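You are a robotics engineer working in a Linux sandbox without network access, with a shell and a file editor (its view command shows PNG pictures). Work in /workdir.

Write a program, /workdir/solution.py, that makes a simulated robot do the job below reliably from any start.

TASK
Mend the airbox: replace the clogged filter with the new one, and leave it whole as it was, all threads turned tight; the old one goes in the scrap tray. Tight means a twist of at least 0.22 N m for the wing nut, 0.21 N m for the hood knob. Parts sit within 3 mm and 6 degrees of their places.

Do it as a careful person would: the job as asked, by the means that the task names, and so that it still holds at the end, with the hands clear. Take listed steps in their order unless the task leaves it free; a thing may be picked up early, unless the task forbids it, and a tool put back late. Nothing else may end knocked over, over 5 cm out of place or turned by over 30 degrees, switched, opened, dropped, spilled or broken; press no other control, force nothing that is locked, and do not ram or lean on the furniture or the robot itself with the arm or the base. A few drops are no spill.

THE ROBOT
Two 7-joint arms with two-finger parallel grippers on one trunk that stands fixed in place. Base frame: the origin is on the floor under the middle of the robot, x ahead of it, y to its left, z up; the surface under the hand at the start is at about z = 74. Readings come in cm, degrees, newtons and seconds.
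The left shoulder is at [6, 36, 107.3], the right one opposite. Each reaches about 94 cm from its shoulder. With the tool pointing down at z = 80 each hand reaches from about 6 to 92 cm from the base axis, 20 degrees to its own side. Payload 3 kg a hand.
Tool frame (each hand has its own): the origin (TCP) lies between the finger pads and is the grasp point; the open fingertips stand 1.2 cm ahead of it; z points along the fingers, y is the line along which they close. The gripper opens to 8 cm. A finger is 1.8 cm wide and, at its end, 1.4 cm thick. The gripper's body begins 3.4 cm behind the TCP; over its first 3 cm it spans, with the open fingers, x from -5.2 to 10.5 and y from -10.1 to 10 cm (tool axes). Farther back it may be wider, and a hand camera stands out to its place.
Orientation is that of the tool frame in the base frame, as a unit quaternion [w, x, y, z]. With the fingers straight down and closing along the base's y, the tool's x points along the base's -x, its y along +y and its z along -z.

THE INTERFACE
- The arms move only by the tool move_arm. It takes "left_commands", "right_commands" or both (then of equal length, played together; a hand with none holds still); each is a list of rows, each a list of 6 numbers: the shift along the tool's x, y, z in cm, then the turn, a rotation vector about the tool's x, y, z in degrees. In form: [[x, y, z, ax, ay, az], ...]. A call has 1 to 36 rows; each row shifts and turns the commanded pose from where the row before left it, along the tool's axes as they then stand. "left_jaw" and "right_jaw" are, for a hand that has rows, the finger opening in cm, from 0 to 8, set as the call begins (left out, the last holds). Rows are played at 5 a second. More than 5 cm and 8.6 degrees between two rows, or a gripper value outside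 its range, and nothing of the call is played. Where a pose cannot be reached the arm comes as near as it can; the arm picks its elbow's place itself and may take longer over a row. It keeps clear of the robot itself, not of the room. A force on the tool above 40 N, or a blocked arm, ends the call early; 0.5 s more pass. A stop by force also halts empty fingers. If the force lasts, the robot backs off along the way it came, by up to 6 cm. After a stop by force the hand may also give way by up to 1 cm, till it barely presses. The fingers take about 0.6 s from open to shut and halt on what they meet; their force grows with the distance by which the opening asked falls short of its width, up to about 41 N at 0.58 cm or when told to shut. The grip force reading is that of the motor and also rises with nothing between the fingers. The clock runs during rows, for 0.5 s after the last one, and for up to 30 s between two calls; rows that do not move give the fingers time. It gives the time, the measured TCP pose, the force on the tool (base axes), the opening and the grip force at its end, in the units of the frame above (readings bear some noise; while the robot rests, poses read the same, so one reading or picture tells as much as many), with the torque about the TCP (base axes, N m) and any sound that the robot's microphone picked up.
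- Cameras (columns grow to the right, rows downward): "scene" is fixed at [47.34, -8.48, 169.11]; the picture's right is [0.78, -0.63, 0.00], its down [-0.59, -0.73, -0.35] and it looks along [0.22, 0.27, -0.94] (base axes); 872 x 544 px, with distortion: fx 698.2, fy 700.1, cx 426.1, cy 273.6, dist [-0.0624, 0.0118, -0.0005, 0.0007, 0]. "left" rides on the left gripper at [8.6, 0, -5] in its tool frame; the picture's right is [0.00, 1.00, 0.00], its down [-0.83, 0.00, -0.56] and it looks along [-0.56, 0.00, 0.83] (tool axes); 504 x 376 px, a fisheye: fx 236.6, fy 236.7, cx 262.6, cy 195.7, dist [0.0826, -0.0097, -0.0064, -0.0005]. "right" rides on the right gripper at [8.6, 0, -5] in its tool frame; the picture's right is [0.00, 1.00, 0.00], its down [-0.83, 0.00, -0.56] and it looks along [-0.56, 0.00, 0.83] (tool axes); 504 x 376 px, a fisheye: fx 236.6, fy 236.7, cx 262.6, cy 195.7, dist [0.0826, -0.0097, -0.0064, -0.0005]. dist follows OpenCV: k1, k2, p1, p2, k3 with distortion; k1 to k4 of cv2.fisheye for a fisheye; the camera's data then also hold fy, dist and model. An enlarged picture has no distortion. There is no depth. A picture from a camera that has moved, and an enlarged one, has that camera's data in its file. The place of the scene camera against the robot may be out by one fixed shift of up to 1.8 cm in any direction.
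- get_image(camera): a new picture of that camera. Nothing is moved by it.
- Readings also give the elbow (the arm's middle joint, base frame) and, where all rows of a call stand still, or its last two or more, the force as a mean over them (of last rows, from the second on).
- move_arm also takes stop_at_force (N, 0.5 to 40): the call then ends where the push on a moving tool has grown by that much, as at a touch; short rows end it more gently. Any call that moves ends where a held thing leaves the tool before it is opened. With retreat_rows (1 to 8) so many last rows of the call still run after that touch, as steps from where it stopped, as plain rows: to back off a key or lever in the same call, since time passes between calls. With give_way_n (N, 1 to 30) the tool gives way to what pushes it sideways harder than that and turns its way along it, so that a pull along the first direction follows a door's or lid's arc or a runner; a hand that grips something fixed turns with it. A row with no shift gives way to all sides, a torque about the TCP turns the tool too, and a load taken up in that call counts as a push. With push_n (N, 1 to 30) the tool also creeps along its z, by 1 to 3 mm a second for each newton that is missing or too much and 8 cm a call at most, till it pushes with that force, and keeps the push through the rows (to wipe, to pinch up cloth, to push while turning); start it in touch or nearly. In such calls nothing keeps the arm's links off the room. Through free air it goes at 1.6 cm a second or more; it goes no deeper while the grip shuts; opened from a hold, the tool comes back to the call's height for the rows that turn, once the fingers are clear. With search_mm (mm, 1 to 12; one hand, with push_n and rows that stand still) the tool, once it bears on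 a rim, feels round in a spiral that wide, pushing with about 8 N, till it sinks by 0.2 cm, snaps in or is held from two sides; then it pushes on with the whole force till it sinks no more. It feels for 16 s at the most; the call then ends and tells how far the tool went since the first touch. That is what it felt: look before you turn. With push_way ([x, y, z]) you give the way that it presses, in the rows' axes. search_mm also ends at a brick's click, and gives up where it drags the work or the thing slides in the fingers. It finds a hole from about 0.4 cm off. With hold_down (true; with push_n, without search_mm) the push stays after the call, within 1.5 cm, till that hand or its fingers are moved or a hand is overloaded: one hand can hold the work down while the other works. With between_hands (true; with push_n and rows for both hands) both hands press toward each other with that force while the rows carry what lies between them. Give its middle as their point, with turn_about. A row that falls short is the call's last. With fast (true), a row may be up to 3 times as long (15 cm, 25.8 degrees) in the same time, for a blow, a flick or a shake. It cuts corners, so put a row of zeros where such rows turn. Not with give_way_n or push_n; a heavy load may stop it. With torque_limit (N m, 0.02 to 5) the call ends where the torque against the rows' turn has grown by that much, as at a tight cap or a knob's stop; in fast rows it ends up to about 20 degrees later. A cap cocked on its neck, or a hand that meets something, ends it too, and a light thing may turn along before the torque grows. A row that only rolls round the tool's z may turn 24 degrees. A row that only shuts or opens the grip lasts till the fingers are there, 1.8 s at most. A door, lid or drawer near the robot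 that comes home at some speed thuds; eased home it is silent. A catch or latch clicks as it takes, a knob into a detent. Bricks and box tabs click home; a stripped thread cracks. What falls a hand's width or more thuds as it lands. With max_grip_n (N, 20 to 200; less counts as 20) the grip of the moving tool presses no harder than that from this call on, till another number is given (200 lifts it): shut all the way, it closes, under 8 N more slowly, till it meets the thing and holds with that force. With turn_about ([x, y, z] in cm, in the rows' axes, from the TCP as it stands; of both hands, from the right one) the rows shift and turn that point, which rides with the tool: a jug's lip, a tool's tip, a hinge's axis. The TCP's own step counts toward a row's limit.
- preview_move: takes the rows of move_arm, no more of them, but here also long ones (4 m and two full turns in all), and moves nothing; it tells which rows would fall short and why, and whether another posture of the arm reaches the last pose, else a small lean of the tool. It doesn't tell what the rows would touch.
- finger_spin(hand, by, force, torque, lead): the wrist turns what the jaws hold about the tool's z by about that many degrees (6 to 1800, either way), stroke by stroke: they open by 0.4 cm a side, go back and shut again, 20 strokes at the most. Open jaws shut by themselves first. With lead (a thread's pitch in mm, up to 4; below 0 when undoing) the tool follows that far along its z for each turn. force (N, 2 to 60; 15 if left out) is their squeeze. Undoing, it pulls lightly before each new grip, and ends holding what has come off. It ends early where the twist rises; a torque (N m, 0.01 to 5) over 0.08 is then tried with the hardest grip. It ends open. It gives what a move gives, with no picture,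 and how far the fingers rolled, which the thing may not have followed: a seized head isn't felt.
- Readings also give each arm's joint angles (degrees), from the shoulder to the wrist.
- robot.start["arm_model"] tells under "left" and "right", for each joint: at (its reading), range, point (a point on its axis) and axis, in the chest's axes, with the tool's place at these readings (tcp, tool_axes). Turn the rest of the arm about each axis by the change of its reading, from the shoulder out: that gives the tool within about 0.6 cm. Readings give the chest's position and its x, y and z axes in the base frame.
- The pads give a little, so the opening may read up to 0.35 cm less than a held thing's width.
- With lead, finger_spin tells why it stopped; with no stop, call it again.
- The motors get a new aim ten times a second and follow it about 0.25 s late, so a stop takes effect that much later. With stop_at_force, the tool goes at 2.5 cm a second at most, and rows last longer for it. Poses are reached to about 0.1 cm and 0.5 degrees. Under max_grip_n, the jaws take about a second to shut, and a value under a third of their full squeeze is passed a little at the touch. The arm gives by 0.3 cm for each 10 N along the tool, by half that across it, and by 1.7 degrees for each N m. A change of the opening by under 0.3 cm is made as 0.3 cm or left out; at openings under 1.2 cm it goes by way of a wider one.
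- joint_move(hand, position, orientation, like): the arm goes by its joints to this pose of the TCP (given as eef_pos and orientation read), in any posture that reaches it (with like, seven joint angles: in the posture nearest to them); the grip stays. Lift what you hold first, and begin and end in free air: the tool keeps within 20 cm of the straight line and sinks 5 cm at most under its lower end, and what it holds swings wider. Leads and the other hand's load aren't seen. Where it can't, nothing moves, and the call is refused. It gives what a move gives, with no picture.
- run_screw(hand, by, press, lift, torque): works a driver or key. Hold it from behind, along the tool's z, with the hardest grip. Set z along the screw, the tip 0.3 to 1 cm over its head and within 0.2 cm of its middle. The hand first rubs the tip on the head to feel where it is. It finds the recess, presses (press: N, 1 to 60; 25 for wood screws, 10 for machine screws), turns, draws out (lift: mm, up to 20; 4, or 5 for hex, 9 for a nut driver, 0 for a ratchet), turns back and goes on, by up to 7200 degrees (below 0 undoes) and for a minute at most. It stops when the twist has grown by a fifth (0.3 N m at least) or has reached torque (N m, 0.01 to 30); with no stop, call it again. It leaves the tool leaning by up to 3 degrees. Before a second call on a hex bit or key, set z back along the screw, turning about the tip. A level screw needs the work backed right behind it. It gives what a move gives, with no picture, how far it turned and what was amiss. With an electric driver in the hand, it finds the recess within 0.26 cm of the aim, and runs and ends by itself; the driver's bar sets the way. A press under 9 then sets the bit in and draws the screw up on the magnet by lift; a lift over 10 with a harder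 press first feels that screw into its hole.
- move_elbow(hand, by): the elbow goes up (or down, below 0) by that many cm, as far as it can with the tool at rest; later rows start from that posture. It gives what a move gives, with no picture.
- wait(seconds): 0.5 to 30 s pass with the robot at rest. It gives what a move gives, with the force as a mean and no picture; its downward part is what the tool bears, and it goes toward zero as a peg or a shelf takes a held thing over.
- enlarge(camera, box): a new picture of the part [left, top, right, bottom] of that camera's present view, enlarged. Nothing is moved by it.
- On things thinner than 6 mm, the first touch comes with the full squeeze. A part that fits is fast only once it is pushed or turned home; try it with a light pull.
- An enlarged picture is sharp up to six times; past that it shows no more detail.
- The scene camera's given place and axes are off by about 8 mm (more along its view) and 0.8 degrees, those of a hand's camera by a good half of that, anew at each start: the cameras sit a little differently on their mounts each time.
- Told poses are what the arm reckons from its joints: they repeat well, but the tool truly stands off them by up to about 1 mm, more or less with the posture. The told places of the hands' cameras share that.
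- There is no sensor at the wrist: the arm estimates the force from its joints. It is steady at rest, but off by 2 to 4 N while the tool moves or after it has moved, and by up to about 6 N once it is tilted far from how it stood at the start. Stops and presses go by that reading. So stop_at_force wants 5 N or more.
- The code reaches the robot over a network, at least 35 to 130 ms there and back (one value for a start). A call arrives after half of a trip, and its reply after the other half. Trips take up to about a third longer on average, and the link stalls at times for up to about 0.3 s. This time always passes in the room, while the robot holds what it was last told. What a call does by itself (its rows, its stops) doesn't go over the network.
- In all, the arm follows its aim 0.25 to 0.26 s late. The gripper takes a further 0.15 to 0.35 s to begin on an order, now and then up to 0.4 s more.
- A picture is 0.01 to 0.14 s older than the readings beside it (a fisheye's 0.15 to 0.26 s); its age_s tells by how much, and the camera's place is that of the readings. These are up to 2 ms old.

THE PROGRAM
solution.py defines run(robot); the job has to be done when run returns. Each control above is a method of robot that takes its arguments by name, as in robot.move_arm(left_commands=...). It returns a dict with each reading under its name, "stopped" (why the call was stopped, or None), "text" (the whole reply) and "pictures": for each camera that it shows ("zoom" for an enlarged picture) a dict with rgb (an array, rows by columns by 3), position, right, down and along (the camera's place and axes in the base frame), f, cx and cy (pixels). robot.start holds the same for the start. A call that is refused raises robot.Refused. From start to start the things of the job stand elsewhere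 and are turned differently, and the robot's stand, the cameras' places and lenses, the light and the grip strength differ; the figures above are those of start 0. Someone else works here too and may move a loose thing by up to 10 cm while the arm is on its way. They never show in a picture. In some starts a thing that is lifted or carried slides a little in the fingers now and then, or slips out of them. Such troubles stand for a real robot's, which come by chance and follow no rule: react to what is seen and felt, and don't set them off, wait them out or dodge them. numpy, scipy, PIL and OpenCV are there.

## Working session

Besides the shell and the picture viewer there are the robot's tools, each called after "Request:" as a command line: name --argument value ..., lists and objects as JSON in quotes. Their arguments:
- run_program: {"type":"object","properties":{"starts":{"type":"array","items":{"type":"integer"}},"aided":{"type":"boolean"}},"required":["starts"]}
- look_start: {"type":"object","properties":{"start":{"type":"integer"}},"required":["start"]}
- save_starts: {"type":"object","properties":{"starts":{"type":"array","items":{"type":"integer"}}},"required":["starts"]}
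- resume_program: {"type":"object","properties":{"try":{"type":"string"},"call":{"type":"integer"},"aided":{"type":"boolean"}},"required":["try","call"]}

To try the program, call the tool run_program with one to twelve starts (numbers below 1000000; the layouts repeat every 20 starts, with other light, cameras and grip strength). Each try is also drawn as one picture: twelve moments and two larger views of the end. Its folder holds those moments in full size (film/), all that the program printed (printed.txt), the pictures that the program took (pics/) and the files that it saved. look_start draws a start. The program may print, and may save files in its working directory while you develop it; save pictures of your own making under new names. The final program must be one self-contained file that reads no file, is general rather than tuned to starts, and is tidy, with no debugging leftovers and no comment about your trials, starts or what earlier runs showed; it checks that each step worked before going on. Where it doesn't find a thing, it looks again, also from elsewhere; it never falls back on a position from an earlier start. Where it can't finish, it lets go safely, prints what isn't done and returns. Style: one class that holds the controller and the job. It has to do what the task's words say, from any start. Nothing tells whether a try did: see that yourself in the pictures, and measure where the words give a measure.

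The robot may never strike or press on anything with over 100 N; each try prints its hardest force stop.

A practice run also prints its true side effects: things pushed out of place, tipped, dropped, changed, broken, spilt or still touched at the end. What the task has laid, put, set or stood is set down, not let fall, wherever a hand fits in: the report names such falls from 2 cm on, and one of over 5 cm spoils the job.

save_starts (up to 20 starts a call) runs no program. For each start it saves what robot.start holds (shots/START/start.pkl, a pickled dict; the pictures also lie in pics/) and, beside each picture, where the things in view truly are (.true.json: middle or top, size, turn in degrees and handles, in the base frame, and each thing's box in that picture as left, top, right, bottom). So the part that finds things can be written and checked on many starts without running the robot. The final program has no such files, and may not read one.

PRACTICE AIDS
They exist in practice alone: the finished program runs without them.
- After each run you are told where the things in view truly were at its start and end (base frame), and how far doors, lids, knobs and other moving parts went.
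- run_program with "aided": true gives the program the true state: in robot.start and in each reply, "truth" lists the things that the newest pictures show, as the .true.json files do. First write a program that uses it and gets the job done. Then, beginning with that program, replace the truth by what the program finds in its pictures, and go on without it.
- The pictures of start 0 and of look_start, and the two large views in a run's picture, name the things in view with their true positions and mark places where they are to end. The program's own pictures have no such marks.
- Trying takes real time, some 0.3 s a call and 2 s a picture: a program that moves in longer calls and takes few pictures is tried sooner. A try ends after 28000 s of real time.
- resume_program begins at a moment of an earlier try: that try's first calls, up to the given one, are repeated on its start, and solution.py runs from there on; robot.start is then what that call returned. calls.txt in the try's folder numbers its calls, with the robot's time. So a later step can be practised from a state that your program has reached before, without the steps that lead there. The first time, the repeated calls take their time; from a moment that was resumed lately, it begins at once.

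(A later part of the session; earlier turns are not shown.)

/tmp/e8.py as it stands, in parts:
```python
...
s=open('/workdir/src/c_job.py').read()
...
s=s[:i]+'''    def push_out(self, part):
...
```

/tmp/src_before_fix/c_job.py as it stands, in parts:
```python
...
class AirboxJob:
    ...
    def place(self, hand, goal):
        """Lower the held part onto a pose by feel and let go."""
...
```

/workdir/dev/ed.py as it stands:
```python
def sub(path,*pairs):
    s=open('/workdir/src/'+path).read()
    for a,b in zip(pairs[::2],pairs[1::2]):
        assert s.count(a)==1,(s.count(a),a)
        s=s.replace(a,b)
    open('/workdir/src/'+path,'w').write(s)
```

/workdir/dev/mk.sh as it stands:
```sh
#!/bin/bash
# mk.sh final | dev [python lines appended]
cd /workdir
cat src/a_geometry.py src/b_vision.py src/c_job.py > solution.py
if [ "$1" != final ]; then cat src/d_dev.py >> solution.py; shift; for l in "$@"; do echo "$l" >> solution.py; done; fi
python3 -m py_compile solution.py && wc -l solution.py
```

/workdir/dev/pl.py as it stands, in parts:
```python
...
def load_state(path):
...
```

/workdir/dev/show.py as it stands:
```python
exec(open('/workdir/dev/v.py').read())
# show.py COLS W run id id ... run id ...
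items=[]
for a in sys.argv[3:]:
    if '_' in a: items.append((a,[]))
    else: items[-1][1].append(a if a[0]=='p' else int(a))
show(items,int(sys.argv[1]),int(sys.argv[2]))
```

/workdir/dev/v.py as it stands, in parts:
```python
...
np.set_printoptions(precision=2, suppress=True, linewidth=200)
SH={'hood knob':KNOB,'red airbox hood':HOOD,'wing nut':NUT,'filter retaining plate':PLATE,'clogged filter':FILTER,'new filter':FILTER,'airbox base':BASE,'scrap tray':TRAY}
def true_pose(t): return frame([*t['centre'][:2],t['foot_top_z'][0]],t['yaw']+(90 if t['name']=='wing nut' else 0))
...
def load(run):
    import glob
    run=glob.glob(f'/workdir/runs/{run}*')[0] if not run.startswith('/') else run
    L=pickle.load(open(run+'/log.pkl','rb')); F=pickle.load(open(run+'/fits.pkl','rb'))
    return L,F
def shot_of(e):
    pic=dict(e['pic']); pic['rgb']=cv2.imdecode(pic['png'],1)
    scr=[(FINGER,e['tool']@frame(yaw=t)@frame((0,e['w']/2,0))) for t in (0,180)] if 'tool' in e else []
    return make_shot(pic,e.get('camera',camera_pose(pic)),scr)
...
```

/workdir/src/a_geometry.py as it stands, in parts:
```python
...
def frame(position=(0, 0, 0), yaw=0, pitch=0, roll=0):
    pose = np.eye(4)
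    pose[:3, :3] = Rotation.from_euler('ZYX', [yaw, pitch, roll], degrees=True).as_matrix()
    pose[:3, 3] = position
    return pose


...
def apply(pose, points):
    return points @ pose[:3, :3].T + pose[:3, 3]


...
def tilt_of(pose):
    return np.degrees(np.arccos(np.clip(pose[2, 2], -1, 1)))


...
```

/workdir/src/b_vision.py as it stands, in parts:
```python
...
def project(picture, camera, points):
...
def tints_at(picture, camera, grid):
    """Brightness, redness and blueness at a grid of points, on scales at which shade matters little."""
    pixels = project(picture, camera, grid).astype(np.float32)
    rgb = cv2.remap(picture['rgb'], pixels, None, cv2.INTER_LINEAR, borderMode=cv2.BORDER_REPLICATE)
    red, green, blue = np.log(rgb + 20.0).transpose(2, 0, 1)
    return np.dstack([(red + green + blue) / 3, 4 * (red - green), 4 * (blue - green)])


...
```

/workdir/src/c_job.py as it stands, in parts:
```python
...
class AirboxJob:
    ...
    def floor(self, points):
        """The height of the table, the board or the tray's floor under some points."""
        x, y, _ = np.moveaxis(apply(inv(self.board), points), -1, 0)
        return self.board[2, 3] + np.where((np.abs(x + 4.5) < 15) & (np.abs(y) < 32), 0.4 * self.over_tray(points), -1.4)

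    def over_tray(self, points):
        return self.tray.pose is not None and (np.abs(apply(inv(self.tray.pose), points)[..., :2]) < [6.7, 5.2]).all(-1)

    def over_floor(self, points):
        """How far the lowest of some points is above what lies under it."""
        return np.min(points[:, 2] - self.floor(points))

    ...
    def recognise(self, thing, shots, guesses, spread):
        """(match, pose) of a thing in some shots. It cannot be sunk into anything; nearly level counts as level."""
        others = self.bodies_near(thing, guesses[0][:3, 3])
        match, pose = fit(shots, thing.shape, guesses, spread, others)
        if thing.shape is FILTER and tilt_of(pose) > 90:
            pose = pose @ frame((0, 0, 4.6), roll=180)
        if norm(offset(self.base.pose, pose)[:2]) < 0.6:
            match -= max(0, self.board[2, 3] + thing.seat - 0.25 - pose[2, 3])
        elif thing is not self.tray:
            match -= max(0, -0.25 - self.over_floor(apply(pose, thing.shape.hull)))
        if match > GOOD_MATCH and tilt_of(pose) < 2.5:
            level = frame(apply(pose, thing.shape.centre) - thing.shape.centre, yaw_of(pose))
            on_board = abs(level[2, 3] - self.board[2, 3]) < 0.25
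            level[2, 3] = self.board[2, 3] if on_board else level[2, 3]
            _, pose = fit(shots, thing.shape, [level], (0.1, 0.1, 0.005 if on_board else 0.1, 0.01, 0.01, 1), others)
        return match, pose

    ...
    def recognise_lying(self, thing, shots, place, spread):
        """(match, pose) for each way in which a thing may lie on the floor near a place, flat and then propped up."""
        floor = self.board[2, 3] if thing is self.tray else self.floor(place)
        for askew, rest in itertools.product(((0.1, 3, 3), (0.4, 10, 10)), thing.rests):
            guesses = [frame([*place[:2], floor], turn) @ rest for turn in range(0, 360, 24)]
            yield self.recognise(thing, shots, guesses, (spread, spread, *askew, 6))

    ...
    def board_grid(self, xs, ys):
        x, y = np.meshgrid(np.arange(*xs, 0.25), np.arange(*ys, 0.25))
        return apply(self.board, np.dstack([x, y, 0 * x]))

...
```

```bash
cd /workdir; python3 dev/show.py 4 420 036_start50 p66 p71 118 119 p78 145 036_start42 p73 p78 p85 p90 && cp /tmp/m.png /tmp/m1.png; python3 - <<'E'
exec(open('/workdir/dev/v.py').read())
for r in ('036_start42','036_start50'):
    L,F=load(r)
    print(r,[(i,e['tag']) for i,e in enumerate(L) if 'likely' in e['tag']][:14])
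    print(L[100]['truth']['clogged filter'])
E
```

```text
036_start42 [(12, 'likely_spots<search_board'), (16, 'likely_spots<search_board'), (48, 'likely_spots<search_board'), (55, 'likely_spots<search_board'), (73, 'likely_spots<search_board'), (78, 'likely_spots<search_board'), (83, 'likely_spots<search_board'), (88, 'likely_spots<search_board'), (93, 'likely_spots<search_board'), (98, 'likely_spots<search_board'), (111, 'likely_spots<search_board'), (116, 'likely_spots<search_board'), (121, 'likely_spots<search_board'), (126, 'likely_spots<search_board')]
{'name': 'clogged filter', 'centre': [71.5, 5.6, 79.1], 'size': [8.2, 4.4, 4.6], 'yaw': -88.0, 'tilt': 22, 'foot_top_z': [75.4, 82.8]}
036_start50 [(12, 'likely_spots<search_board'), (16, 'likely_spots<search_board'), (48, 'likely_spots<search_board'), (66, 'likely_spots<search_board'), (71, 'likely_spots<search_board'), (78, 'likely_spots<search_board'), (85, 'likely_spots<search_board'), (92, 'likely_spots<search_board'), (99, 'likely_spots<search_board'), (124, 'likely_spots<search_board'), (131, 'likely_spots<search_board'), (138, 'likely_spots<search_board'), (143, 'likely_spots<search_board'), (148, 'likely_spots<search_board')]
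{'name': 'clogged filter', 'centre': [61.9, 24.7, 80.5], 'size': [8.2, 4.4, 4.6], 'yaw': -86.0, 'tilt': 0, 'foot_top_z': [78.2, 82.8]}
```

View /tmp/m1.png

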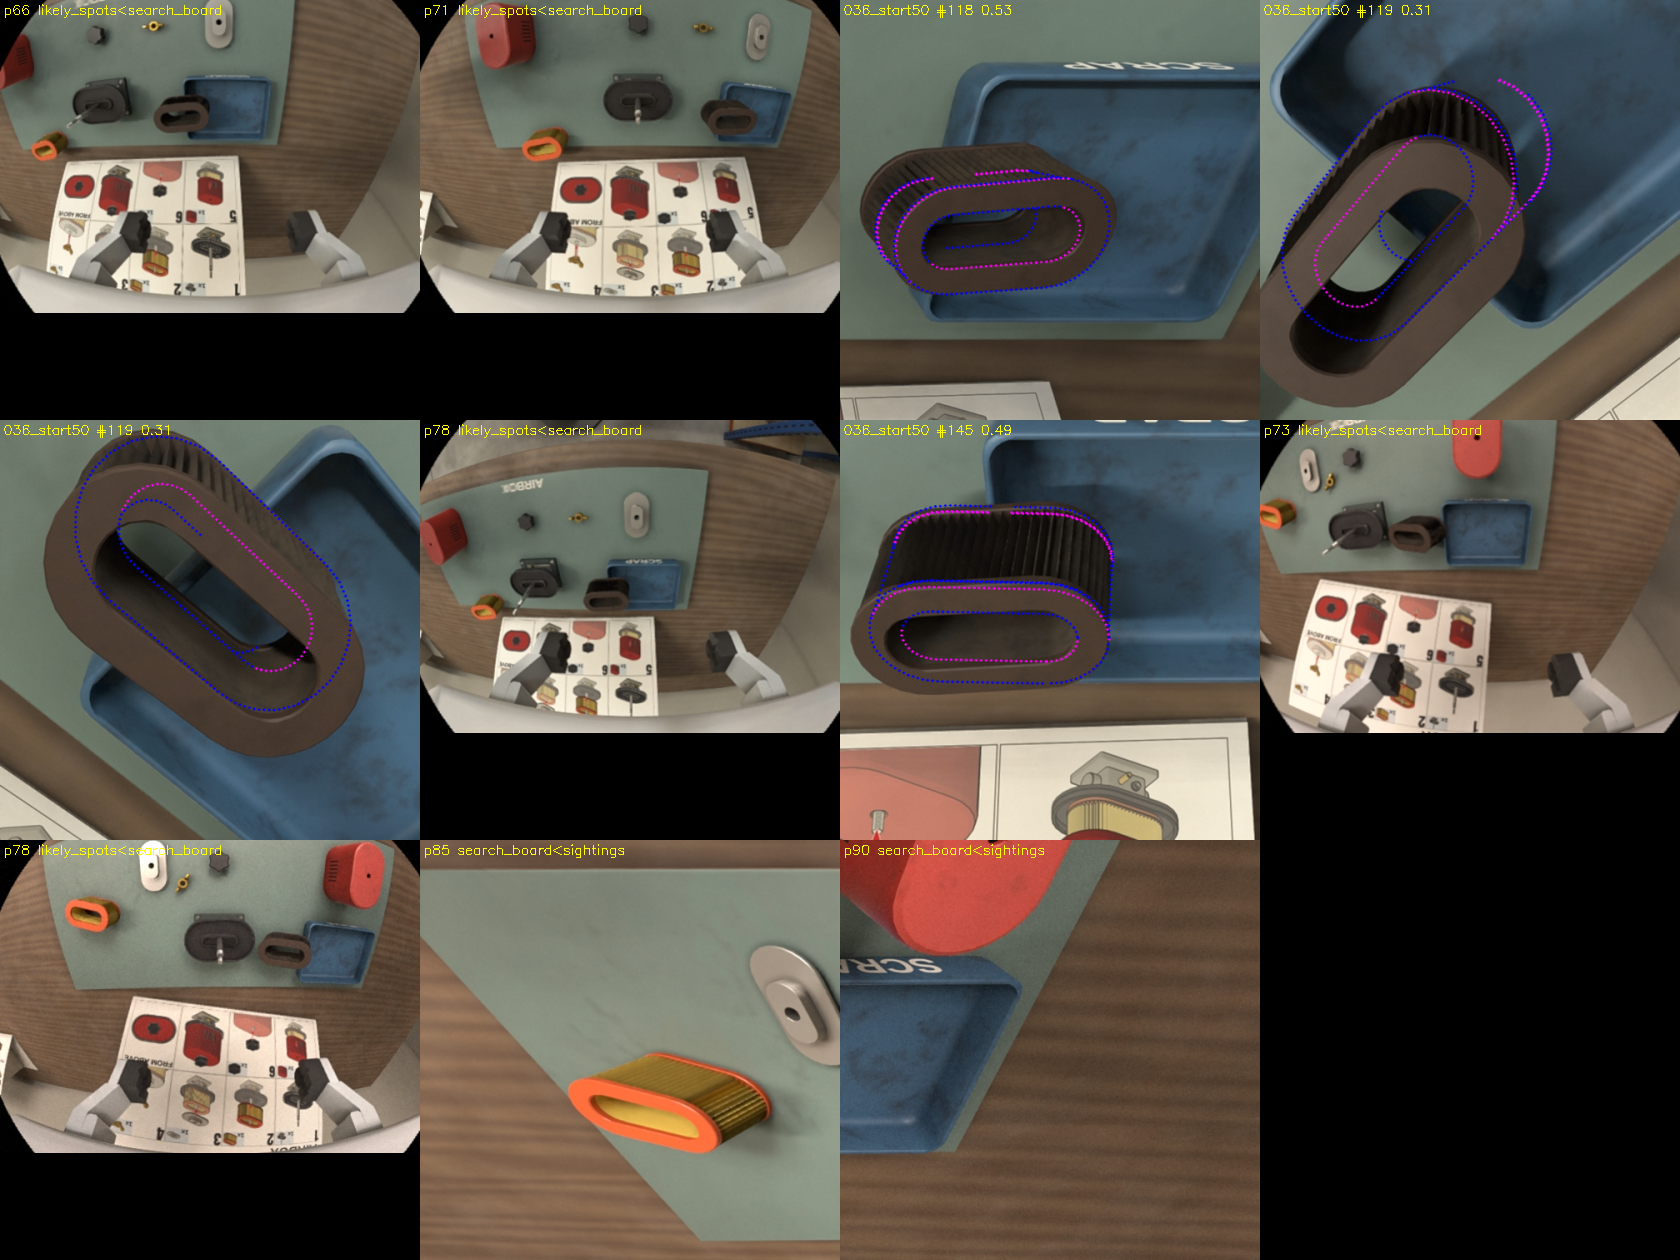

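```bash
cd /workdir; cat dev/cs2.py; cat dev/pl.py; cat dev/ab.py
```

```text
exec(open('/workdir/dev/pl.py').read()); exec(open('/workdir/dev/v.py').read().split("np.set_printoptions")[1].split('\n',1)[1].replace("def load(","def loadr(").replace("L,F=load(","L,F=loadr("))
import os,collections
if not os.path.exists('/tmp/wide.pkl'):
    W=[]
    for d in sorted(glob.glob('/workdir/runs/03[0-5]_start*')):
        if not os.path.exists(d+'/log.pkl'): continue
        es=[e for e in pickle.load(open(d+'/log.pkl','rb')) if 'likely' in e['tag']]
        es=es[1:2]+es[3:][::max(1,len(es)//8)][:8]
        for e in es: W.append(dict(e,run=d[-11:]))
    pickle.dump(W,open('/tmp/wide.pkl','wb'))
W=pickle.load(open('/tmp/wide.pkl','rb'))
s=load_state('/workdir/runs/035_start41/state_0374.pkl')
TN={'hood':'red airbox hood','retaining plate':'filter retaining plate','old filter':'clogged filter'}
def cases():
    for e in W:
        pic=dict(e['pic']); pic['rgb']=cv2.imdecode(pic['png'],1); s.board=e['board']
        for t in s.things: t.pose=e['things'].get(t.name)
        fing=[(FINGER,e['tool']@frame(yaw=t)@frame((0,e['w']/2,0))) for t in (0,180)]
        for t in s.things:
            tr=e['truth'].get(TN.get(t.name,t.name))
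            if tr is None or tr['centre'][2]>s.board[2,3]+5 or not (t.seat or t is s.tray): continue
            c=np.array(tr['centre']); px=project(pic,e['camera'],c)
            if not(25<px[0]<480 and 15<px[1]<350) or norm(c[:2]-e['camera'][:2,3])>25: continue
            keep=t.pose; t.pose=None
            bodies=[(o.shape,o.pose) for o in s.standing(t,s.tray)]+fing
            if not hidden(e['camera'][:3,3],c[None]+[0,0,.5],bodies)[0]: yield e,pic,t,c,bodies
            t.pose=keep

D=collections.defaultdict(list)
for e,pic,t,c,bodies in cases():
    grid=s.board_grid((-26,13),(-42,42)); levels=s.floor(grid)-s.board[2,3]; grid[...,2]+=levels+min(t.shape.centre[2],3)
    sp=tinted_spots(pic,e['camera'],grid,levels,bodies,t)
    d=[norm(p[:2]-c[:2]) for p in sp]; lim=2.5*(0.5+0.1*t.shape.radius)
    r=next((k for k,v in enumerate(d) if v<lim),9); D[t.name].append((r,len(sp),d[r]/lim if r<9 else 0))
    if r==9: print('miss',e['run'],t.name,c-s.board[:3,3],np.round(d,1))
for k,v in D.items(): print(k,collections.Counter(a for a,b,c in v),'n %.1f'%np.mean([b for a,b,c in v]),np.percentile([c for a,b,c in v],[50,90]))
# offline planner: job=load_state(path)
import sys,pickle,time,glob
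exec(open('/workdir/src/a_geometry.py').read()+open('/workdir/src/b_vision.py').read()+open('/workdir/src/c_job.py').read())
np.set_printoptions(precision=2, suppress=True, linewidth=200)
class R: start=None
def load_state(path):
    d=pickle.load(open(path,'rb')); s=AirboxJob.__new__(AirboxJob); s.__dict__.update(d)
    for t in s.things: t.shape=globals()[t.shape]
    ref=AirboxJob.__new__(AirboxJob); ref.make_hand=lambda *a:None; AirboxJob.__init__(ref,R)
    if not hasattr(s,'nest'): s.nest=ref.nest; s.nest.pose=s.board@frame(yaw=90); s.things.insert(1,s.nest); s.failed_tools=[]
    for t,r in zip(s.things,ref.things): t.__dict__.update({k:v for k,v in vars(r).items() if k not in('pose','last_seen') or not hasattr(t,k)})
    s.chance=ref.chance
    return s
exec(open('/workdir/dev/pl.py').read()); exec(open('/workdir/dev/v.py').read().split("np.set_printoptions")[1].split('\n',1)[1].replace("def load(","def loadr(").replace("L,F=load(","L,F=loadr("))
sys.path.insert(0,'/workdir/dev'); import lg
ims=[];lab=[]
for run,name,which in (('033_start42','knob',-1),('033_start52','hood',-1),('033_start51','knob',None)):
    L,F=loadr(run)
    st=sorted(glob.glob(f'/workdir/runs/{run}/state_*.pkl'))[-1]; s=load_state(st); t=getattr(s,name)
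    fs=[f for f in F if len(f['guesses'])>100 and f['shape']==name.upper() and len(f['shots'])==2]
    f=fs[0]; shots=[shot_of(L[k]) for k in f['shots']]
    tr=L[f['shots'][-1]]['truth'][{'knob':'hood knob','hood':'red airbox hood'}[name]]
    print(run,np.array(tr['centre'])-s.board[:3,3],tr['tilt'])
    for rep in range(4):
        t0=time.time(); m,p=s.recognise(t,shots,best_tinted(shots,t,[s.askew_on_airbox(t) for _ in range(5000)],150,s.board_grid((-9,9),(-12,12))),(0.5,0.5,0.4,6,6,8)); print('  %.2f'%m,end=''); m,p=s.recognise_near(t,shots,p,8)
        print('  %.2f'%m,apply(p,t.shape.centre)-s.board[:3,3],'%.0f'%tilt_of(p),'%.0fs'%(time.time()-t0),flush=True)
    for sh in shots: ims.append(draw(sh,[(t.shape,p)],s.bodies_near(t,p[:3,3]))); lab.append('%.2f'%m)
lg.sheet(ims,3,420,lab)
```

```bash
cd /workdir; cat > dev/cs3.py <<'E'
exec(open('/workdir/dev/pl.py').read()); exec(open('/workdir/dev/v.py').read().split("np.set_printoptions")[1].split('\n',1)[1].replace("def load(","def loadr(").replace("L,F=load(","L,F=loadr("))
import os
TN={'hood':'red airbox hood','retaining plate':'filter retaining plate','old filter':'clogged filter'}
# tints of the old filter as seen in wide pictures, when on the floor
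for d in sorted(glob.glob('/workdir/runs/03[3-6]_start*')):
    if not os.path.exists(d+'/log.pkl'): continue
    L=pickle.load(open(d+'/log.pkl','rb'))
    st=sorted(glob.glob(d+'/state_*.pkl'))[-1]; s=load_state(st)
    out=[]
    for e in L:
        if 'likely' not in e['tag']: continue
        tr=e['truth'].get('clogged filter')
        if not tr or norm(np.array(tr['centre'][:2])-e['board'][:2,3])<4: continue
        pic=dict(e['pic']); pic['rgb']=cv2.imdecode(pic['png'],1); s.board=e['board']
        c=np.array(tr['centre']); px=project(pic,e['camera'],c)
        if not(25<px[0]<480 and 15<px[1]<350): continue
        g=c+np.dstack([*np.meshgrid(np.linspace(-1.5,1.5,9),np.linspace(-1.5,1.5,9)),np.zeros((9,9))])
        b=np.median(tints_at(pic,e['camera'],s.board_grid((-15,8),(-30,30))),axis=(0,1))
        out.append(np.median(tints_at(pic,e['camera'],g),axis=(0,1))-b)
    if out: print(d[-11:],len(out),np.median(out,0),np.std(out,0))
E
python3 dev/cs3.py
```

```text
033_start41 1 [-0.97  0.96 -0.15] [0. 0. 0.]
033_start43 3 [-1.15  0.92 -0.29] [0.03 0.12 0.17]
033_start44 1 [-1.08  0.95 -0.16] [0. 0. 0.]
033_start48 2 [-0.89  0.95 -0.09] [0.02 0.01 0.  ]
033_start50 1 [-0.87  0.73 -0.08] [0. 0. 0.]
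033_start51 10 [-0.87  0.92 -0.15] [0.04 0.07 0.03]
033_start52 48 [-0.91  0.94 -0.16] [0.08 0.08 0.04]
035_start43 6 [-0.95  0.89 -0.18] [0.05 0.07 0.03]
035_start45 6 [-0.84  0.61  0.19] [0.13 0.32 0.26]
035_start48 1 [-0.71  0.91 -0.15] [0. 0. 0.]
035_start52 5 [-1.2   0.99 -0.2 ] [0.13 0.19 0.1 ]
036_start42 90 [-0.74  0.86 -0.12] [0.07 0.1  0.04]
036_start44 2 [-1.11  0.92 -0.07] [0.07 0.04 0.  ]
036_start46 1 [-0.72  0.91 -0.2 ] [0. 0. 0.]
036_start47 1 [-1.17  0.68  0.15] [0. 0. 0.]
036_start50 32 [-0.76  0.84 -0.1 ] [0.08 0.1  0.08]
036_start51 2 [-0.81  0.91 -0.14] [0.04 0.05 0.02]
```

```bash
cd /workdir; cat > dev/cs3.py <<'E'
exec(open('/workdir/dev/pl.py').read()); exec(open('/workdir/dev/v.py').read().split("np.set_printoptions")[1].split('\n',1)[1].replace("def load(","def loadr(").replace("L,F=load(","L,F=loadr("))
import os,collections
TN={'hood':'red airbox hood','retaining plate':'filter retaining plate','old filter':'clogged filter'}
D=collections.defaultdict(list); W=[]
for d in sorted(glob.glob('/workdir/runs/03[3-6]_start*')):
    if not os.path.exists(d+'/log.pkl'): continue
    L=pickle.load(open(d+'/log.pkl','rb'))
    st=sorted(glob.glob(d+'/state_*.pkl'))[-1]; s=load_state(st)
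    es=[e for e in L if 'likely' in e['tag']]
    W+=[dict(e,run=d[-11:]) for e in es[1:2]+es[3:][::max(1,len(es)//8)][:8]]
    for t in s.things[2:]:
      out=[]
      for e in es[:40]:
        tr=e['truth'].get(TN.get(t.name,t.name))
        if not tr or norm(np.array(tr['centre'][:2])-e['board'][:2,3])<7 or tr['tilt']>5: continue
        pic=dict(e['pic']); pic['rgb']=cv2.imdecode(pic['png'],1); s.board=e['board']
        T=frame([*tr['centre'][:2],tr['foot_top_z'][0]],tr['yaw']+(90 if t.name=='wing nut' else 0))
        px=project(pic,e['camera'],T[:3,3])
        if not(45<px[0]<460 and 25<px[1]<330) or norm(T[:2,3]-e['camera'][:2,3])>25: continue
        inner=0.85*t.shape.points[::len(t.shape.points)//40]+0.15*t.shape.centre
        b=np.median(tints_at(pic,e['camera'],s.board_grid((-15,8),(-30,30))),axis=(0,1))
        out.append(np.median(tints_at(pic,e['camera'],apply(T,inner)[None]),axis=(0,1))-b)
      if out: D[t.name].append(np.median(out,0))
for t in s.things[2:]: print(t.name,len(D[t.name]),t.tint,np.median(D[t.name],0),np.std(D[t.name],0))
pickle.dump(W,open('/tmp/wide.pkl','wb'))
E
python3 dev/cs3.py; python3 dev/cs2.py
```

```text
scrap tray 19 (-0.2, -0.65, 0.95) [-0.48 -0.57  0.92] [0.07 0.04 0.03]
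hood knob 21 (-0.57, 0.5, 0.15) [-0.52  0.48  0.15] [0.08 0.03 0.04]
hood 17 (-0.3, 2.8, -0.1) [-0.15  3.19 -0.11] [0.22 0.3  0.06]
wing nut 13 (-0.28, 0.8, -1.2) [-0.2   0.96 -1.55] [0.07 0.04 0.05]
retaining plate 13 (0.1, 0.5, 0) [0.15 0.52 0.01] [0.14 0.03 0.03]
old filter 10 (-0.37, 1.3, -1) [-0.79  0.94 -0.17] [0.13 0.04 0.04]
new filter 19 (-0.26, 1.65, -1.9) [-0.12  2.7  -1.73] [0.11 0.27 0.22]
miss 033_start43 scrap tray [ 2.5  21.31  1.38] [5.  6.3]
miss 033_start43 old filter [ 2.4  21.31  2.68] [ 5.6 51.9 53.1 51.9]
miss 033_start44 new filter [  7.28 -13.04   2.22] [9.9 3.2]
miss 033_start44 retaining plate [-11.72  19.86   0.72] [46.9 14.7 51.9 58.7]
miss 033_start52 scrap tray [ 2.52 21.45  1.29] [5.1 6.2]
miss 033_start52 scrap tray [ 2.52 21.45  1.29] [5.1 6.3]
miss 035_start43 scrap tray [ 2.5  21.3   1.36] [5.4 5.9]
miss 035_start43 old filter [ 2.5  21.4   2.66] [14.1 51.6 15.1 52.2]
miss 035_start45 scrap tray [ 2.52 21.54  1.42] [4.3 7. ]
miss 035_start45 old filter [ 2.42 21.74  2.72] [52.   5.9 52.3  9.6]
miss 035_start45 scrap tray [ 2.52 21.54  1.42] [4.4 7. ]
miss 035_start45 old filter [ 2.42 21.74  2.72] [52.  52.5 52.7  2.9]
miss 035_start45 scrap tray [ 2.52 21.54  1.42] [4.6 6.8]
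miss 035_start45 old filter [ 2.42 21.74  2.72] [52.  52.3  5.9  9.6]
miss 035_start45 scrap tray [ 2.52 21.54  1.42] [4.4 6.9]
miss 035_start45 old filter [ 2.42 21.74  2.72] [52.  52.5  2.9 52.2]
miss 035_start52 scrap tray [ 2.51 21.45  1.3 ] [4.9 6.4]
miss 035_start52 old filter [ 2.41 21.45  2.6 ] [16.3  6.2 51.8 51.8]
miss 036_start42 old filter [ 1.4  10.63  3.63] [41.1 41.4 14.1 19.5]
miss 036_start42 old filter [ 1.4  10.63  3.63] [24.7 20.4 21.6  7.8]
miss 036_start42 old filter [ 1.4  10.63  3.63] [24.  20.4 21.4 41.9]
miss 036_start42 old filter [ 1.4  10.63  3.63] [41.1 42.4 41.4 20. ]
miss 036_start42 old filter [ 1.4  10.63  3.63] [41.1 42.4 41.4 19.6]
miss 036_start47 scrap tray [ 2.54 21.51  1.38] [4.6 6.7]
miss 036_start47 old filter [ 2.54 21.61  2.68] [52.6 55.9  3.1 16.9]
miss 036_start50 scrap tray [ 2.52 21.58  1.33] [3.9 8.3]
hood knob Counter({0: 74, 3: 1}) n 4.0 [0.15 0.28]
wing nut Counter({0: 35}) n 2.9 [0.12 0.18]
scrap tray Counter({0: 45, 9: 11}) n 1.2 [0.23 0.29]
new filter Counter({0: 48, 9: 1}) n 2.1 [0.23 0.7 ]
hood Counter({0: 37}) n 1.4 [0.39 0.8 ]
old filter Counter({9: 13, 0: 10, 1: 4, 2: 1}) n 4.0 [0.16 0.42]
retaining plate Counter({0: 31, 9: 1, 3: 1}) n 4.0 [0.33 0.59]
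```

```bash
cd /workdir; cp -r src dev/old/src_036; cat dev/ed.py; python3 - <<'E'
exec(open('/workdir/dev/ed.py').read())
sub('c_job.py',"(-0.37, 1.3, -1)","(-0.8, 0.92, -0.17)","(-0.26, 1.65, -1.9)","(-0.15, 2.3, -1.8)")
E
python3 dev/cs2.py
```

```text
def sub(path,*pairs):
    s=open('/workdir/src/'+path).read()
    for a,b in zip(pairs[::2],pairs[1::2]):
        assert s.count(a)==1,(s.count(a),a)
        s=s.replace(a,b)
    open('/workdir/src/'+path,'w').write(s)
miss 033_start43 scrap tray [ 2.5  21.31  1.38] [5.  6.3]
miss 033_start43 old filter [ 2.4  21.31  2.68] [ 3.6  2.4 33.4 19.5]
miss 033_start44 new filter [  7.28 -13.04   2.22] [9.9 3.3]
miss 033_start44 retaining plate [-11.72  19.86   0.72] [46.9 14.7 51.9 58.7]
miss 033_start52 scrap tray [ 2.52 21.45  1.29] [5.1 6.2]
miss 033_start52 scrap tray [ 2.52 21.45  1.29] [5.1 6.3]
miss 035_start43 scrap tray [ 2.5  21.3   1.36] [5.4 5.9]
miss 035_start45 scrap tray [ 2.52 21.54  1.42] [4.3 7. ]
miss 035_start45 old filter [ 2.42 21.74  2.72] [ 3.3  2.7 33.3 52. ]
miss 035_start45 scrap tray [ 2.52 21.54  1.42] [4.4 7. ]
miss 035_start45 old filter [ 2.42 21.74  2.72] [ 2.6  3.4 52.  52. ]
miss 035_start45 scrap tray [ 2.52 21.54  1.42] [4.6 6.8]
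miss 035_start45 old filter [ 2.42 21.74  2.72] [ 3.3  2.7 34.5 31.2]
miss 035_start45 scrap tray [ 2.52 21.54  1.42] [4.4 6.9]
miss 035_start45 old filter [ 2.42 21.74  2.72] [ 2.6  3.4 52.  52. ]
miss 035_start52 scrap tray [ 2.51 21.45  1.3 ] [4.9 6.4]
miss 035_start52 old filter [ 2.41 21.45  2.6 ] [ 2.7  3.4 32.1 21.2]
miss 036_start47 scrap tray [ 2.54 21.51  1.38] [4.6 6.7]
miss 036_start47 old filter [ 2.54 21.61  2.68] [ 3.1  2.9 17.2 10.3]
miss 036_start50 scrap tray [ 2.52 21.58  1.33] [3.9 8.3]
hood knob Counter({0: 74, 3: 1}) n 4.0 [0.15 0.28]
wing nut Counter({0: 35}) n 2.9 [0.12 0.18]
scrap tray Counter({0: 45, 9: 11}) n 1.2 [0.23 0.29]
new filter Counter({0: 48, 9: 1}) n 2.4 [0.24 0.51]
hood Counter({0: 37}) n 1.4 [0.39 0.8 ]
old filter Counter({0: 21, 9: 7}) n 4.0 [0.31 0.61]
retaining plate Counter({0: 31, 9: 1, 3: 1}) n 4.0 [0.33 0.59]
```

```bash
cd /workdir; python3 - <<'E'
exec(open('/workdir/dev/ed.py').read())
sub('c_job.py',
'''        """The height of the table, the board or the tray's floor under some points."""
        x, y, _ = np.moveaxis(apply(inv(self.board), points), -1, 0)
        return self.board[2, 3] + np.where((np.abs(x + 4.5) < 15) & (np.abs(y) < 32), 0.4 * self.over_tray(points), -1.4)
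''','''        """The height of the airbox base, the tray's floor, the board or the table under some points."""
        x, y, _ = np.moveaxis(apply(inv(self.board), points), -1, 0)
        over_base, over_board = (np.abs(x) < 2.9) & (np.abs(y) < 3.4), (np.abs(x + 4.5) < 15) & (np.abs(y) < 32)
        return self.board[2, 3] + np.select([over_base, self.over_tray(points), over_board], [4.2, 0.4, 0], -1.4)
''',
"match -= max(0, -0.25 - self.over_floor(apply(pose, thing.shape.hull)))",
"match -= max(0, -0.25 - self.over_floor(apply(pose, thing.shape.points)))",
'''        """(match, pose) for each way in which a thing may lie on the floor near a place, flat and then propped up."""
        floor = self.board[2, 3] if thing is self.tray else self.floor(place)
        for askew, rest in itertools.product(((0.1, 3, 3), (0.4, 10, 10)), thing.rests):
            guesses = [frame([*place[:2], floor], turn) @ rest for turn in range(0, 360, 24)]
''','''        """(match, pose) for each way in which a thing may lie near a place: flat, propped up, or on top of another."""
        floor = self.board[2, 3] if thing is self.tray else self.floor(place)
        for (rise, *askew), rest in itertools.product(((0, 0.1, 3, 3), (0.5, 0.4, 10, 10), (2, 0.5, 8, 8)), thing.rests):
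            guesses = [frame([*place[:2], floor + rise], turn) @ rest for turn in range(0, 360, 24)]
''')
E
cat > dev/rl.py <<'E'
exec(open('/workdir/dev/pl.py').read()); exec(open('/workdir/dev/v.py').read().split("np.set_printoptions")[1].split('\n',1)[1].replace("def load(","def loadr(").replace("L,F=load(","L,F=loadr("))
run='036_start50'; L,F=loadr(run); s=load_state(f'/workdir/runs/{run}/state_0382.pkl'); t=s.old
for fid in (89,113,145,121):
    f=F[fid]; shots=[shot_of(L[k]) for k in f['shots']]; place=apply(f['guesses'][0],t.shape.centre)
    print(fid,place-s.board[:3,3])
    for m,p in s.recognise_lying(t,shots,place,0.5+0.1*t.shape.radius if len(shots)==1 else 0.5): print('   %.2f'%m,apply(p,t.shape.centre)-s.board[:3,3],'%.0f'%tilt_of(p))
E
python3 dev/rl.py
```

```text
89 [ 2.91 16.47  2.7 ]
   0.39 [ 2.63 14.49  2.75] 1
   0.16 [ 1.72 18.67  2.61] 89
   0.32 [ 2.92 14.47  2.73] 6
   0.53 [ 1.8  14.55  3.47] 16
   0.21 [ 2.05 14.46  2.77] 77
   0.54 [ 1.84 14.54  3.38] 16
   0.89 [ 1.9  14.61  5.02] 0
   0.33 [ 2.14 15.5   5.03] 77
   0.84 [ 1.9  14.61  5.  ] 0
113 [ 3.43 18.47  2.7 ]
   0.48 [ 2.75 15.87  2.7 ] 3
   0.23 [ 4.61 17.64  2.61] 87
   0.44 [ 2.78 15.84  2.71] 3
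   -0.14 [ 3.9  16.64  3.  ] 32
   -0.12 [ 2.19 16.21  2.72] 74
   -0.18 [ 3.91 16.64  2.98] 32
   0.52 [ 3.24 16.09  4.32] 28
   0.29 [ 2.51 16.26  4.26] 84
   0.53 [ 3.21 16.09  4.38] 29
145 [ 5.41 16.2   2.7 ]
   0.49 [ 3.52 14.4   2.71] 3
   0.34 [ 3.52 16.12  2.57] 88
   0.43 [ 3.54 14.15  2.7 ] 4
   0.54 [ 3.18 14.14  3.68] 18
   0.49 [ 3.5  14.43  3.26] 78
   0.47 [ 3.31 14.4   3.  ] 4
   0.65 [ 2.23 14.45  4.57] 0
   0.49 [ 2.87 14.24  3.93] 86
   0.62 [ 2.57 14.32  4.26] 4
121 [ 3.48 16.17  2.7 ]
   0.24 [ 2.24 14.89  2.69] 2
   0.17 [ 2.37 16.66  2.63] 84
   0.24 [ 2.24 14.89  2.68] 2
   0.22 [ 2.42 15.41  3.31] 21
   -0.69 [ 2.65 15.57  2.34] 71
   0.20 [ 2.43 15.41  3.29] 21
   0.42 [ 2.4  15.02  4.44] 13
   0.26 [ 2.34 14.95  4.89] 75
   0.45 [ 2.37 14.95  4.55] 11
```

```bash
cd /workdir; sed -n 400,406p runs/036_start42/calls.txt | cut -c1-150; dev/mk.sh dev "RESUME='/workdir/runs/036_start42/state_0402.pkl'; STOP=9"
```

```text
400 796.1 s move_arm
401 797.4 s move_arm
402 798.2 s move_arm
403 799.8 s move_arm
404 800.9 s wait
405 801.1 s enlarge
406 804.2 s move_arm
1659 solution.py
```

Request:
resume_program --try "036_start42" --call 402 --aided true

```text
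start 42: the program ran to its end; ended at 963 s after 95 calls; force stops 0; side effects: none; picture: runs/037_start42/film.png
truly, at the start (base frame, cm): new filter middle [64.6, -25.8, 77.7], turned 70.0 degrees; red airbox hood middle [70.0, -5.0, 83.5], turned -90.0 degrees; hood knob middle [70.0, -5.0, 88.4], turned -90.0 degrees; scrap tray top [72.5, 16.5, 75.8], turned -90.0 degrees; scrap tray middle [72.5, 16.5, 76.8], turned -90.0 degrees; airbox base middle [70.0, -5.0, 81.9], turned -90.0 degrees; airbox board middle [65.5, -5.0, 75.2], turned -90.0 degrees
truly, at the end (base frame, cm): new filter middle [70.1, -5.0, 81.9], turned 91.0 degrees; filter retaining plate middle [58.6, -15.0, 76.2], turned 0.0 degrees; red airbox hood middle [58.4, 15.0, 79.3], turned 0.0 degrees; wing nut middle [61.6, -10.6, 76.1], turned -39.0 degrees; hood knob middle [58.5, -5.0, 76.3], turned 52.0 degrees; clogged filter middle [72.6, 16.5, 78.1], turned -90.0 degrees; scrap tray top [72.5, 16.5, 75.8], turned -90.0 degrees
Stopped: dev stop. Not done: fit the retaining plate, fit the wing nut, tighten the wing nut, fit the hood, fit the hood knob, tighten the hood knob, check that the old filter is still in the tray
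```

```bash
cd /workdir; cut -c1-170 runs/037_start42/dev.txt | head -50; grep -n "did not get" -B12 runs/036_start47/dev.txt | cut -c1-200 | head -40; grep -n "DROP hood" -A200 runs/036_start44/dev.txt | grep -v "fit#" | head -50 | cut -c1-180
```

```text
[402 798s 0r] STEP 7 put the old filter in the tray
      fit#0 recognise TRAY [0, 1] m 0.84 [72.59 16.49 75.49] yaw -90.1 tilt 0.4
      fit#1 recognise TRAY [0, 1] m 0.82 [72.61 16.49 75.47] yaw -90.1 tilt 0.0
    confirm 0.84
   found scrap tray [ 2.5  21.51  0.  ] err [ 0.11 -0.01  0.07] yaw -0 tilt 0/0
      fit#2 recognise FILTER [3] m 0.37 [72.58  4.5  75.47] yaw -95.1 tilt 9.0
      fit#3 recognise FILTER [3] m 0.30 [69.68  5.62 77.57] yaw 85.3 tilt 87.3
      fit#4 recognise FILTER [3] m 0.36 [72.1   5.04 80.08] yaw -97.4 tilt 177.8
      fit#5 recognise FILTER [3] m 0.75 [71.85  6.08 76.36] yaw -90.3 tilt 20.4
      fit#6 recognise FILTER [3] m 0.31 [74.49  5.49 78.64] yaw -95.1 tilt 100.7
      fit#7 recognise FILTER [3] m 0.78 [71.7   4.58 80.95] yaw -89.0 tilt 158.6
      fit#8 recognise FILTER [3] m 0.86 [71.64  6.33 76.84] yaw 91.4 tilt 21.7
      fit#9 recognise FILTER [7, 8] m 0.83 [71.6   6.43 76.95] yaw 91.8 tilt 22.0
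    confirm 0.83
   found old filter [ 1.5  11.45  1.48] err [ 0.09 -0.03 -0.02] yaw -0 tilt 22/22
   plan left usual w4.34 [ 71.56   6.15  80.83 -88.55  -3.03   0.75] bend 44 old filter 0.3s
      fit#10 pick FILTER [9] m 0.89 [71.57  6.34 76.94] yaw 91.6 tilt 21.9
   grip left old filter [ 71.56   6.15  80.83 -88.55  -3.03   0.75] e [ 0.03 -0.    0.06] w [4.36] h 1.48
      fit#11 check_hold FILTER [10] m 0.73 [72.75 16.33 80.07] yaw 89.8 tilt 1.0
   hold old filter change [-0.21  0.05 -0.01 -0.1   0.81  0.45] err [ 0.12 -0.11  0.07] yaw -0 tilt 1/1
      stop: stopped in row 14 (left hand): the force on the tool changed by as much as was asked; the 
   lower old filter short 0.05 xy [ 0.09 -0.03]
   release old filter [ 72.65  17.85  79.62 -89.81 -25.89  -0.46] [ 2.6  21.46  0.45] F [0.2, -2.1, -1.1]
[444 871s 85r] STEP 7 put the old filter in the tray
      fit#12 recognise TRAY [11, 12] m 0.87 [72.61 16.49 75.48] yaw -90.1 tilt 0.2
      fit#13 recognise TRAY [11, 12] m 0.87 [72.61 16.48 75.47] yaw -90.1 tilt 0.0
    confirm 0.87
   found scrap tray [ 2.5  21.51  0.  ] err [ 0.11 -0.02  0.07] yaw -0 tilt 0/0
      fit#14 recognise FILTER [13, 14] m 0.81 [72.77 16.54 75.82] yaw -90.2 tilt 0.2
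      fit#15 recognise FILTER [13, 14] m 0.82 [72.75 16.55 75.81] yaw -90.1 tilt 0.0
    confirm 0.81
   found old filter [ 2.65 21.57  0.34] err [0.15 0.05 0.01] yaw -0 tilt 0/0
[458 891s 107r] STEP 8 fit the new filter
      fit#16 recognise FILTER [15, 16] m 0.91 [ 64.71 -25.86  75.44] yaw -110.4 tilt 0.2
      fit#17 recognise FILTER [15, 16] m 0.90 [ 64.7  -25.85  75.47] yaw -110.4 tilt 0.0
    confirm 0.91
   found new filter [ -5.41 -20.82  -0.  ] err [ 0.1  -0.05  0.07] yaw -0 tilt 0/0
   plan right usual w4.34 [ 64.28 -26.97  79.17  69.64 -25.    -0.  ] bend 13 new filter 0.2s
      fit#18 locate_base BASE [17, 18] m 0.70 [70.16 -5.02 75.47] yaw 90.1 tilt 0.0
   base right [0.05 0.   0.  ] err [ 0.16 -0.02  0.07] yaw -1 tilt 0/0
      fit#19 pick FILTER [19] m 0.90 [ 64.69 -25.82  75.41] yaw -110.2 tilt 0.2
   grip right new filter [ 64.28 -26.97  79.17  69.64 -25.    -0.  ] e [ 0.04 -0.05 -0.02] w [4.36] h -0.00
      fit#20 check_hold FILTER [20] m 0.76 [70.15 -5.03 89.63] yaw -89.7 tilt 0.1
   hold new filter change [-0.02 -0.04  0.09  0.08 -0.1  -0.34] err [ 0.03 -0.02  0.04] yaw -1 tilt 0/0
      stop: stopped in row 16 (right hand): the force on the tool changed by as much as was asked; the
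   lower new filter short -0.05 xy [-0.  0.]
   release new filter [ 70.12  -6.3   83.38  90.15 -24.99   0.47] [-0.01  0.01  4.15] F [0.1, -0.9, 0.1]
[487 947s 163r] STEP 8 fit the new filter
      fit#21 recognise FILTER [21, 22] m 0.92 [70.18 -5.1  79.62] yaw -89.3 tilt 0.3
      fit#22 recognise FILTER [21, 22] m 0.91 [70.19 -5.08 79.62] yaw -89.3 tilt 0.0
316-      fit#121 recognise FILTER [86, 87] m 0.88 [ 53.55 -31.21  75.42] yaw -167.9 tilt 0.0
317-    confirm 0.91
318-   found new filter [  3.59 -26.2   -0.  ] err [-0.05 -0.01  0.02] yaw 0 tilt 0/0
319-   plan right usual w4.34 [ 52.37 -31.46  79.12  12.09 -25.    -0.  ] bend -24 new filter 0.5s
320-      fit#122 locate_base BASE [88, 89] m 0.66 [49.98 -4.98 75.42] yaw 90.0 tilt 0.0
321-   base right [0.02 0.04 0.  ] err [-0.02  0.02  0.02] yaw -0 tilt 0/0
322-      fit#123 pick FILTER [90] m 0.90 [ 53.64 -31.17  75.39] yaw -167.9 tilt 0.1
323-   grip right new filter [ 52.37 -31.46  79.12  12.09 -25.    -0.  ] e [ 0.03 -0.    0.  ] w [4.35] h -0.00
324-[537 1092s 1026r]   DROP new filter travel 0.51 [  1.93 -12.59  14.17]
325-   release new filter [ 51.14 -18.43  93.32  52.27 -25.04  -0.01] [  1.89 -12.56  14.18] F [-0.9, 0.4, 0.5]
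326-[539 1094s 1028r]   !! the new filter slipped out of the fingers
327-[539 1094s 1028r] STEP 8 fit the new filter
328:[542 1098s 1029r]   !! the right arm did not get through (it fell short)
384:[616 1234s 1181r]   DROP hood travel 0.83 [-1.99 -3.52 14.25]
385-   release hood [ 68.06   1.69  95.55 -74.52   0.38   0.19] [-2.01 -3.51 14.24] F [-0.5, 0.2, 0.9]
386-[618 1236s 1183r]   !! the hood slipped out of the fingers
387-[618 1236s 1183r] STEP 12 fit the hood
405-    confirm 0.70
406-   found hood [-13.11 -12.92   7.86] err [-0.03  0.01  0.11] yaw -1 tilt 179/180
407-   plan right pinch w5.77 [ 58.19  -8.74  81.75 -36.61  -0.    -0.  ] bend 32 hood 1.8s
409-   grip right hood [ 58.19  -8.74  81.75 -36.61  -0.    -0.  ] e [0.01 0.01 0.04] w [5.77] h 7.86
410-   HANDOVER right
413-   hold hood change [ 0.  0.  0. -0.  0.  0.] err [ 0.01 -0.04  0.13] yaw -1 tilt 179/180
414-   grip left hood [ 53.99   2.44 106.01  -0.19 -60.16 -89.52] e [0.05 0.03 0.04] w [5.77] h 30.48
415-   release hood [ 53.21  -1.69 104.63 180.86  60.27 -88.85] [-16.04  -8.5   30.48] F [4.4, 0.2, 2.0]
417-   hold hood change [ 0.02 -0.02 -0.14  0.51 -0.04 -0.03] err [0.05 0.13 0.05] yaw 1 tilt 0/1
418-      stop: stopped in row 16 (left hand): the force on the tool changed by as much as was asked; the 
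419-   lower hood short -0.05 xy [ 0.05 -0.03]
420-   release hood [ 70.14   5.04  85.34 -90.16   0.08   0.57] [ 0.07 -0.03  4.15] F [-0.3, -0.5, 0.1]
421-[662 1342s 1292r] STEP 12 fit the hood
425-   base left [ 0.01 -0.03  0.  ] err [0.05 0.01 0.1 ] yaw 1 tilt 0/0
426-    confirm 0.88
427-   found hood [ 0.08 -0.03  4.19] err [0.02 0.11 0.14] yaw 0 tilt 0/0
428-[669 1349s 1299r] STEP 13 fit the hood knob
431-    confirm 0.88
432-   found hood knob [-11.53  -0.    -0.  ] err [0.   0.13 0.1 ] yaw 8 tilt 0/0
433-   plan left usual w2.93 [58.5   5.13 76.95 -2.04 -0.   -0.  ] bend 30 hood knob 0.6s
435-   grip left hood knob [58.5   5.13 76.95 -2.04 -0.   -0.  ] e [ 0.02 -0.05  0.  ] w [2.96] h -0.00
436:[683 1375s 1315r]   DROP hood knob lift 0.98 [-11.61  -0.09  13.85]
437-      TEXT ['heard: thud']
438-   release hood knob [58.5   5.13 90.85 -2.04 -0.   -0.  ] [-11.63  -0.07  13.86] F [-0.3, -0.2, 1.0]
439-[685 1377s 1316r]   !! the hood knob slipped out of the fingers
440-[685 1377s 1316r] STEP 13 fit the hood knob
445-    confirm 0.91
446-   found hood knob [-11.58  -0.04  -0.  ] err [0.06 0.09 0.1 ] yaw 8 tilt 0/0
447-   plan left usual w2.93 [58.46  5.09 76.95 -2.25  0.   -0.  ] bend 30 hood knob 1.2s
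449-   grip left hood knob [58.46  5.09 76.95 -2.25  0.   -0.  ] e [-0.    0.02 -0.04] w [2.96] h -0.00
451-   hold hood knob change [0.14 0.02 0.05 0.02 0.41 0.04] err [-0.05  0.1   0.09] yaw 7 tilt 1/0
452-      stop: stopped in row 13 (left hand): the force on the tool changed by as much as was asked; the 
453-   lower hood knob short 0.25 xy [ 0.04 -0.05]
454-      stop: stopped in row 9 (left hand): the force on the tool changed by as much as was asked; the c
455-   release hood knob [70.16  5.07 89.48  0.34 -0.46 -0.12] [ 0.03 -0.02 12.53] F [0.0, 0.2, -0.2]
456-[717 1421s 1350r] STEP 13 fit the hood knob
460-   base left [0.09 0.   0.  ] err [0.13 0.14 0.1 ] yaw 1 tilt 0/0
461-    confirm 0.83
462-   found hood knob [-0.    0.01 12.59] err [0.03 0.14 0.09] yaw 7 tilt 0/0
463-[724 1429s 1357r] STEP 14 tighten the hood knob
467-   base left [0.09 0.01 0.  ] err [0.12 0.14 0.1 ] yaw 1 tilt 0/0
468-    confirm 0.93
469-   found hood knob [-0.    0.02 12.55] err [0.04 0.15 0.05] yaw 7 tilt 0/0
470-   grip left hood knob [70.04  5.15 89.5   0.11  0.    0.  ] e [ 0.   -0.03  0.01] w [2.96] h 12.55
471-      twist -193 Tz -0.1 F [-2.3, -1.8, -0.3] w 2.96
472-   grip left hood knob [70.04  5.15 89.46 47.3   0.    0.  ] e [ 0.05 -0.02  0.03] w [2.81] h 12.51
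```

```bash
cd /workdir; python3 dev/show.py 5 340 036_start44 p1 p2 p3 p4 p5 p6 p7 p8 p9 p10 p11 && cp /tmp/m.png /tmp/m1.png; cat start0/pics/000_scene.json | head -40; ls shots/0 shots/0/pics; python3 -c "
import json
print(json.dumps(json.load(open('/workdir/shots/0/pics/000_scene.true.json')))[:2500])"
```

```text
{"position": [47.34, -8.48, 169.11], "right": [0.7803, -0.6254, 0.0], "down": [-0.5869, -0.7322, -0.3456], "along": [0.2162, 0.2697, -0.9384], "f": 698.2, "cx": 426.1, "cy": 273.6, "fy": 700.1, "dist": [-0.0624, 0.0118, -0.0005, 0.0007, 0], "model": "radial", "age_s": 0.042}shots/0:
pics
start.pkl

shots/0/pics:
000_left.json
000_left.png
000_left.true.json
000_right.json
000_right.png
000_right.true.json
000_scene.json
000_scene.png
000_scene.true.json
{"time_s": 0.0, "things": [{"name": "new filter", "centre": [59.2, -7.3, 77.7], "size": [8.2, 4.4, 4.6], "yaw": -41.0, "tilt": 0, "foot_top_z": [75.4, 80.0], "box": [456, 433, 521, 463]}, {"name": "red airbox hood", "centre": [65.0, 10.0, 83.5], "size": [9.8, 5.8, 7.9], "yaw": -90.0, "tilt": 0, "foot_top_z": [79.6, 87.5], "box": [407, 273, 473, 354]}, {"name": "hood knob", "centre": [65.0, 10.0, 88.4], "size": [3.1, 3.1, 1.8], "yaw": -90.0, "tilt": 0, "foot_top_z": [87.5, 89.3], "box": [428, 288, 453, 315]}, {"name": "scrap tray", "top": [67.5, 31.5, 75.8], "size": [12.8, 9.8], "yaw": -90.0}, {"name": "airbox base", "centre": [65.0, 10.0, 81.9], "size": [10.7, 6.7, 13.0], "yaw": -90.0, "tilt": 0, "foot_top_z": [75.4, 88.4], "box": [406, 301, 473, 357]}, {"name": "airbox board", "centre": [60.5, 10.0, 75.2], "size": [64.0, 30.0, 2.4], "yaw": -90.0, "tilt": 0, "foot_top_z": [74.0, 76.4], "box": [202, 139, 649, 552]}, {"name": "scrap tray", "centre": [67.5, 31.5, 76.8], "size": [14.0, 11.0, 2.8], "yaw": -90.0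, "tilt": 0, "foot_top_z": [75.4, 78.2], "box": [305, 155, 416, 265]}]}
```

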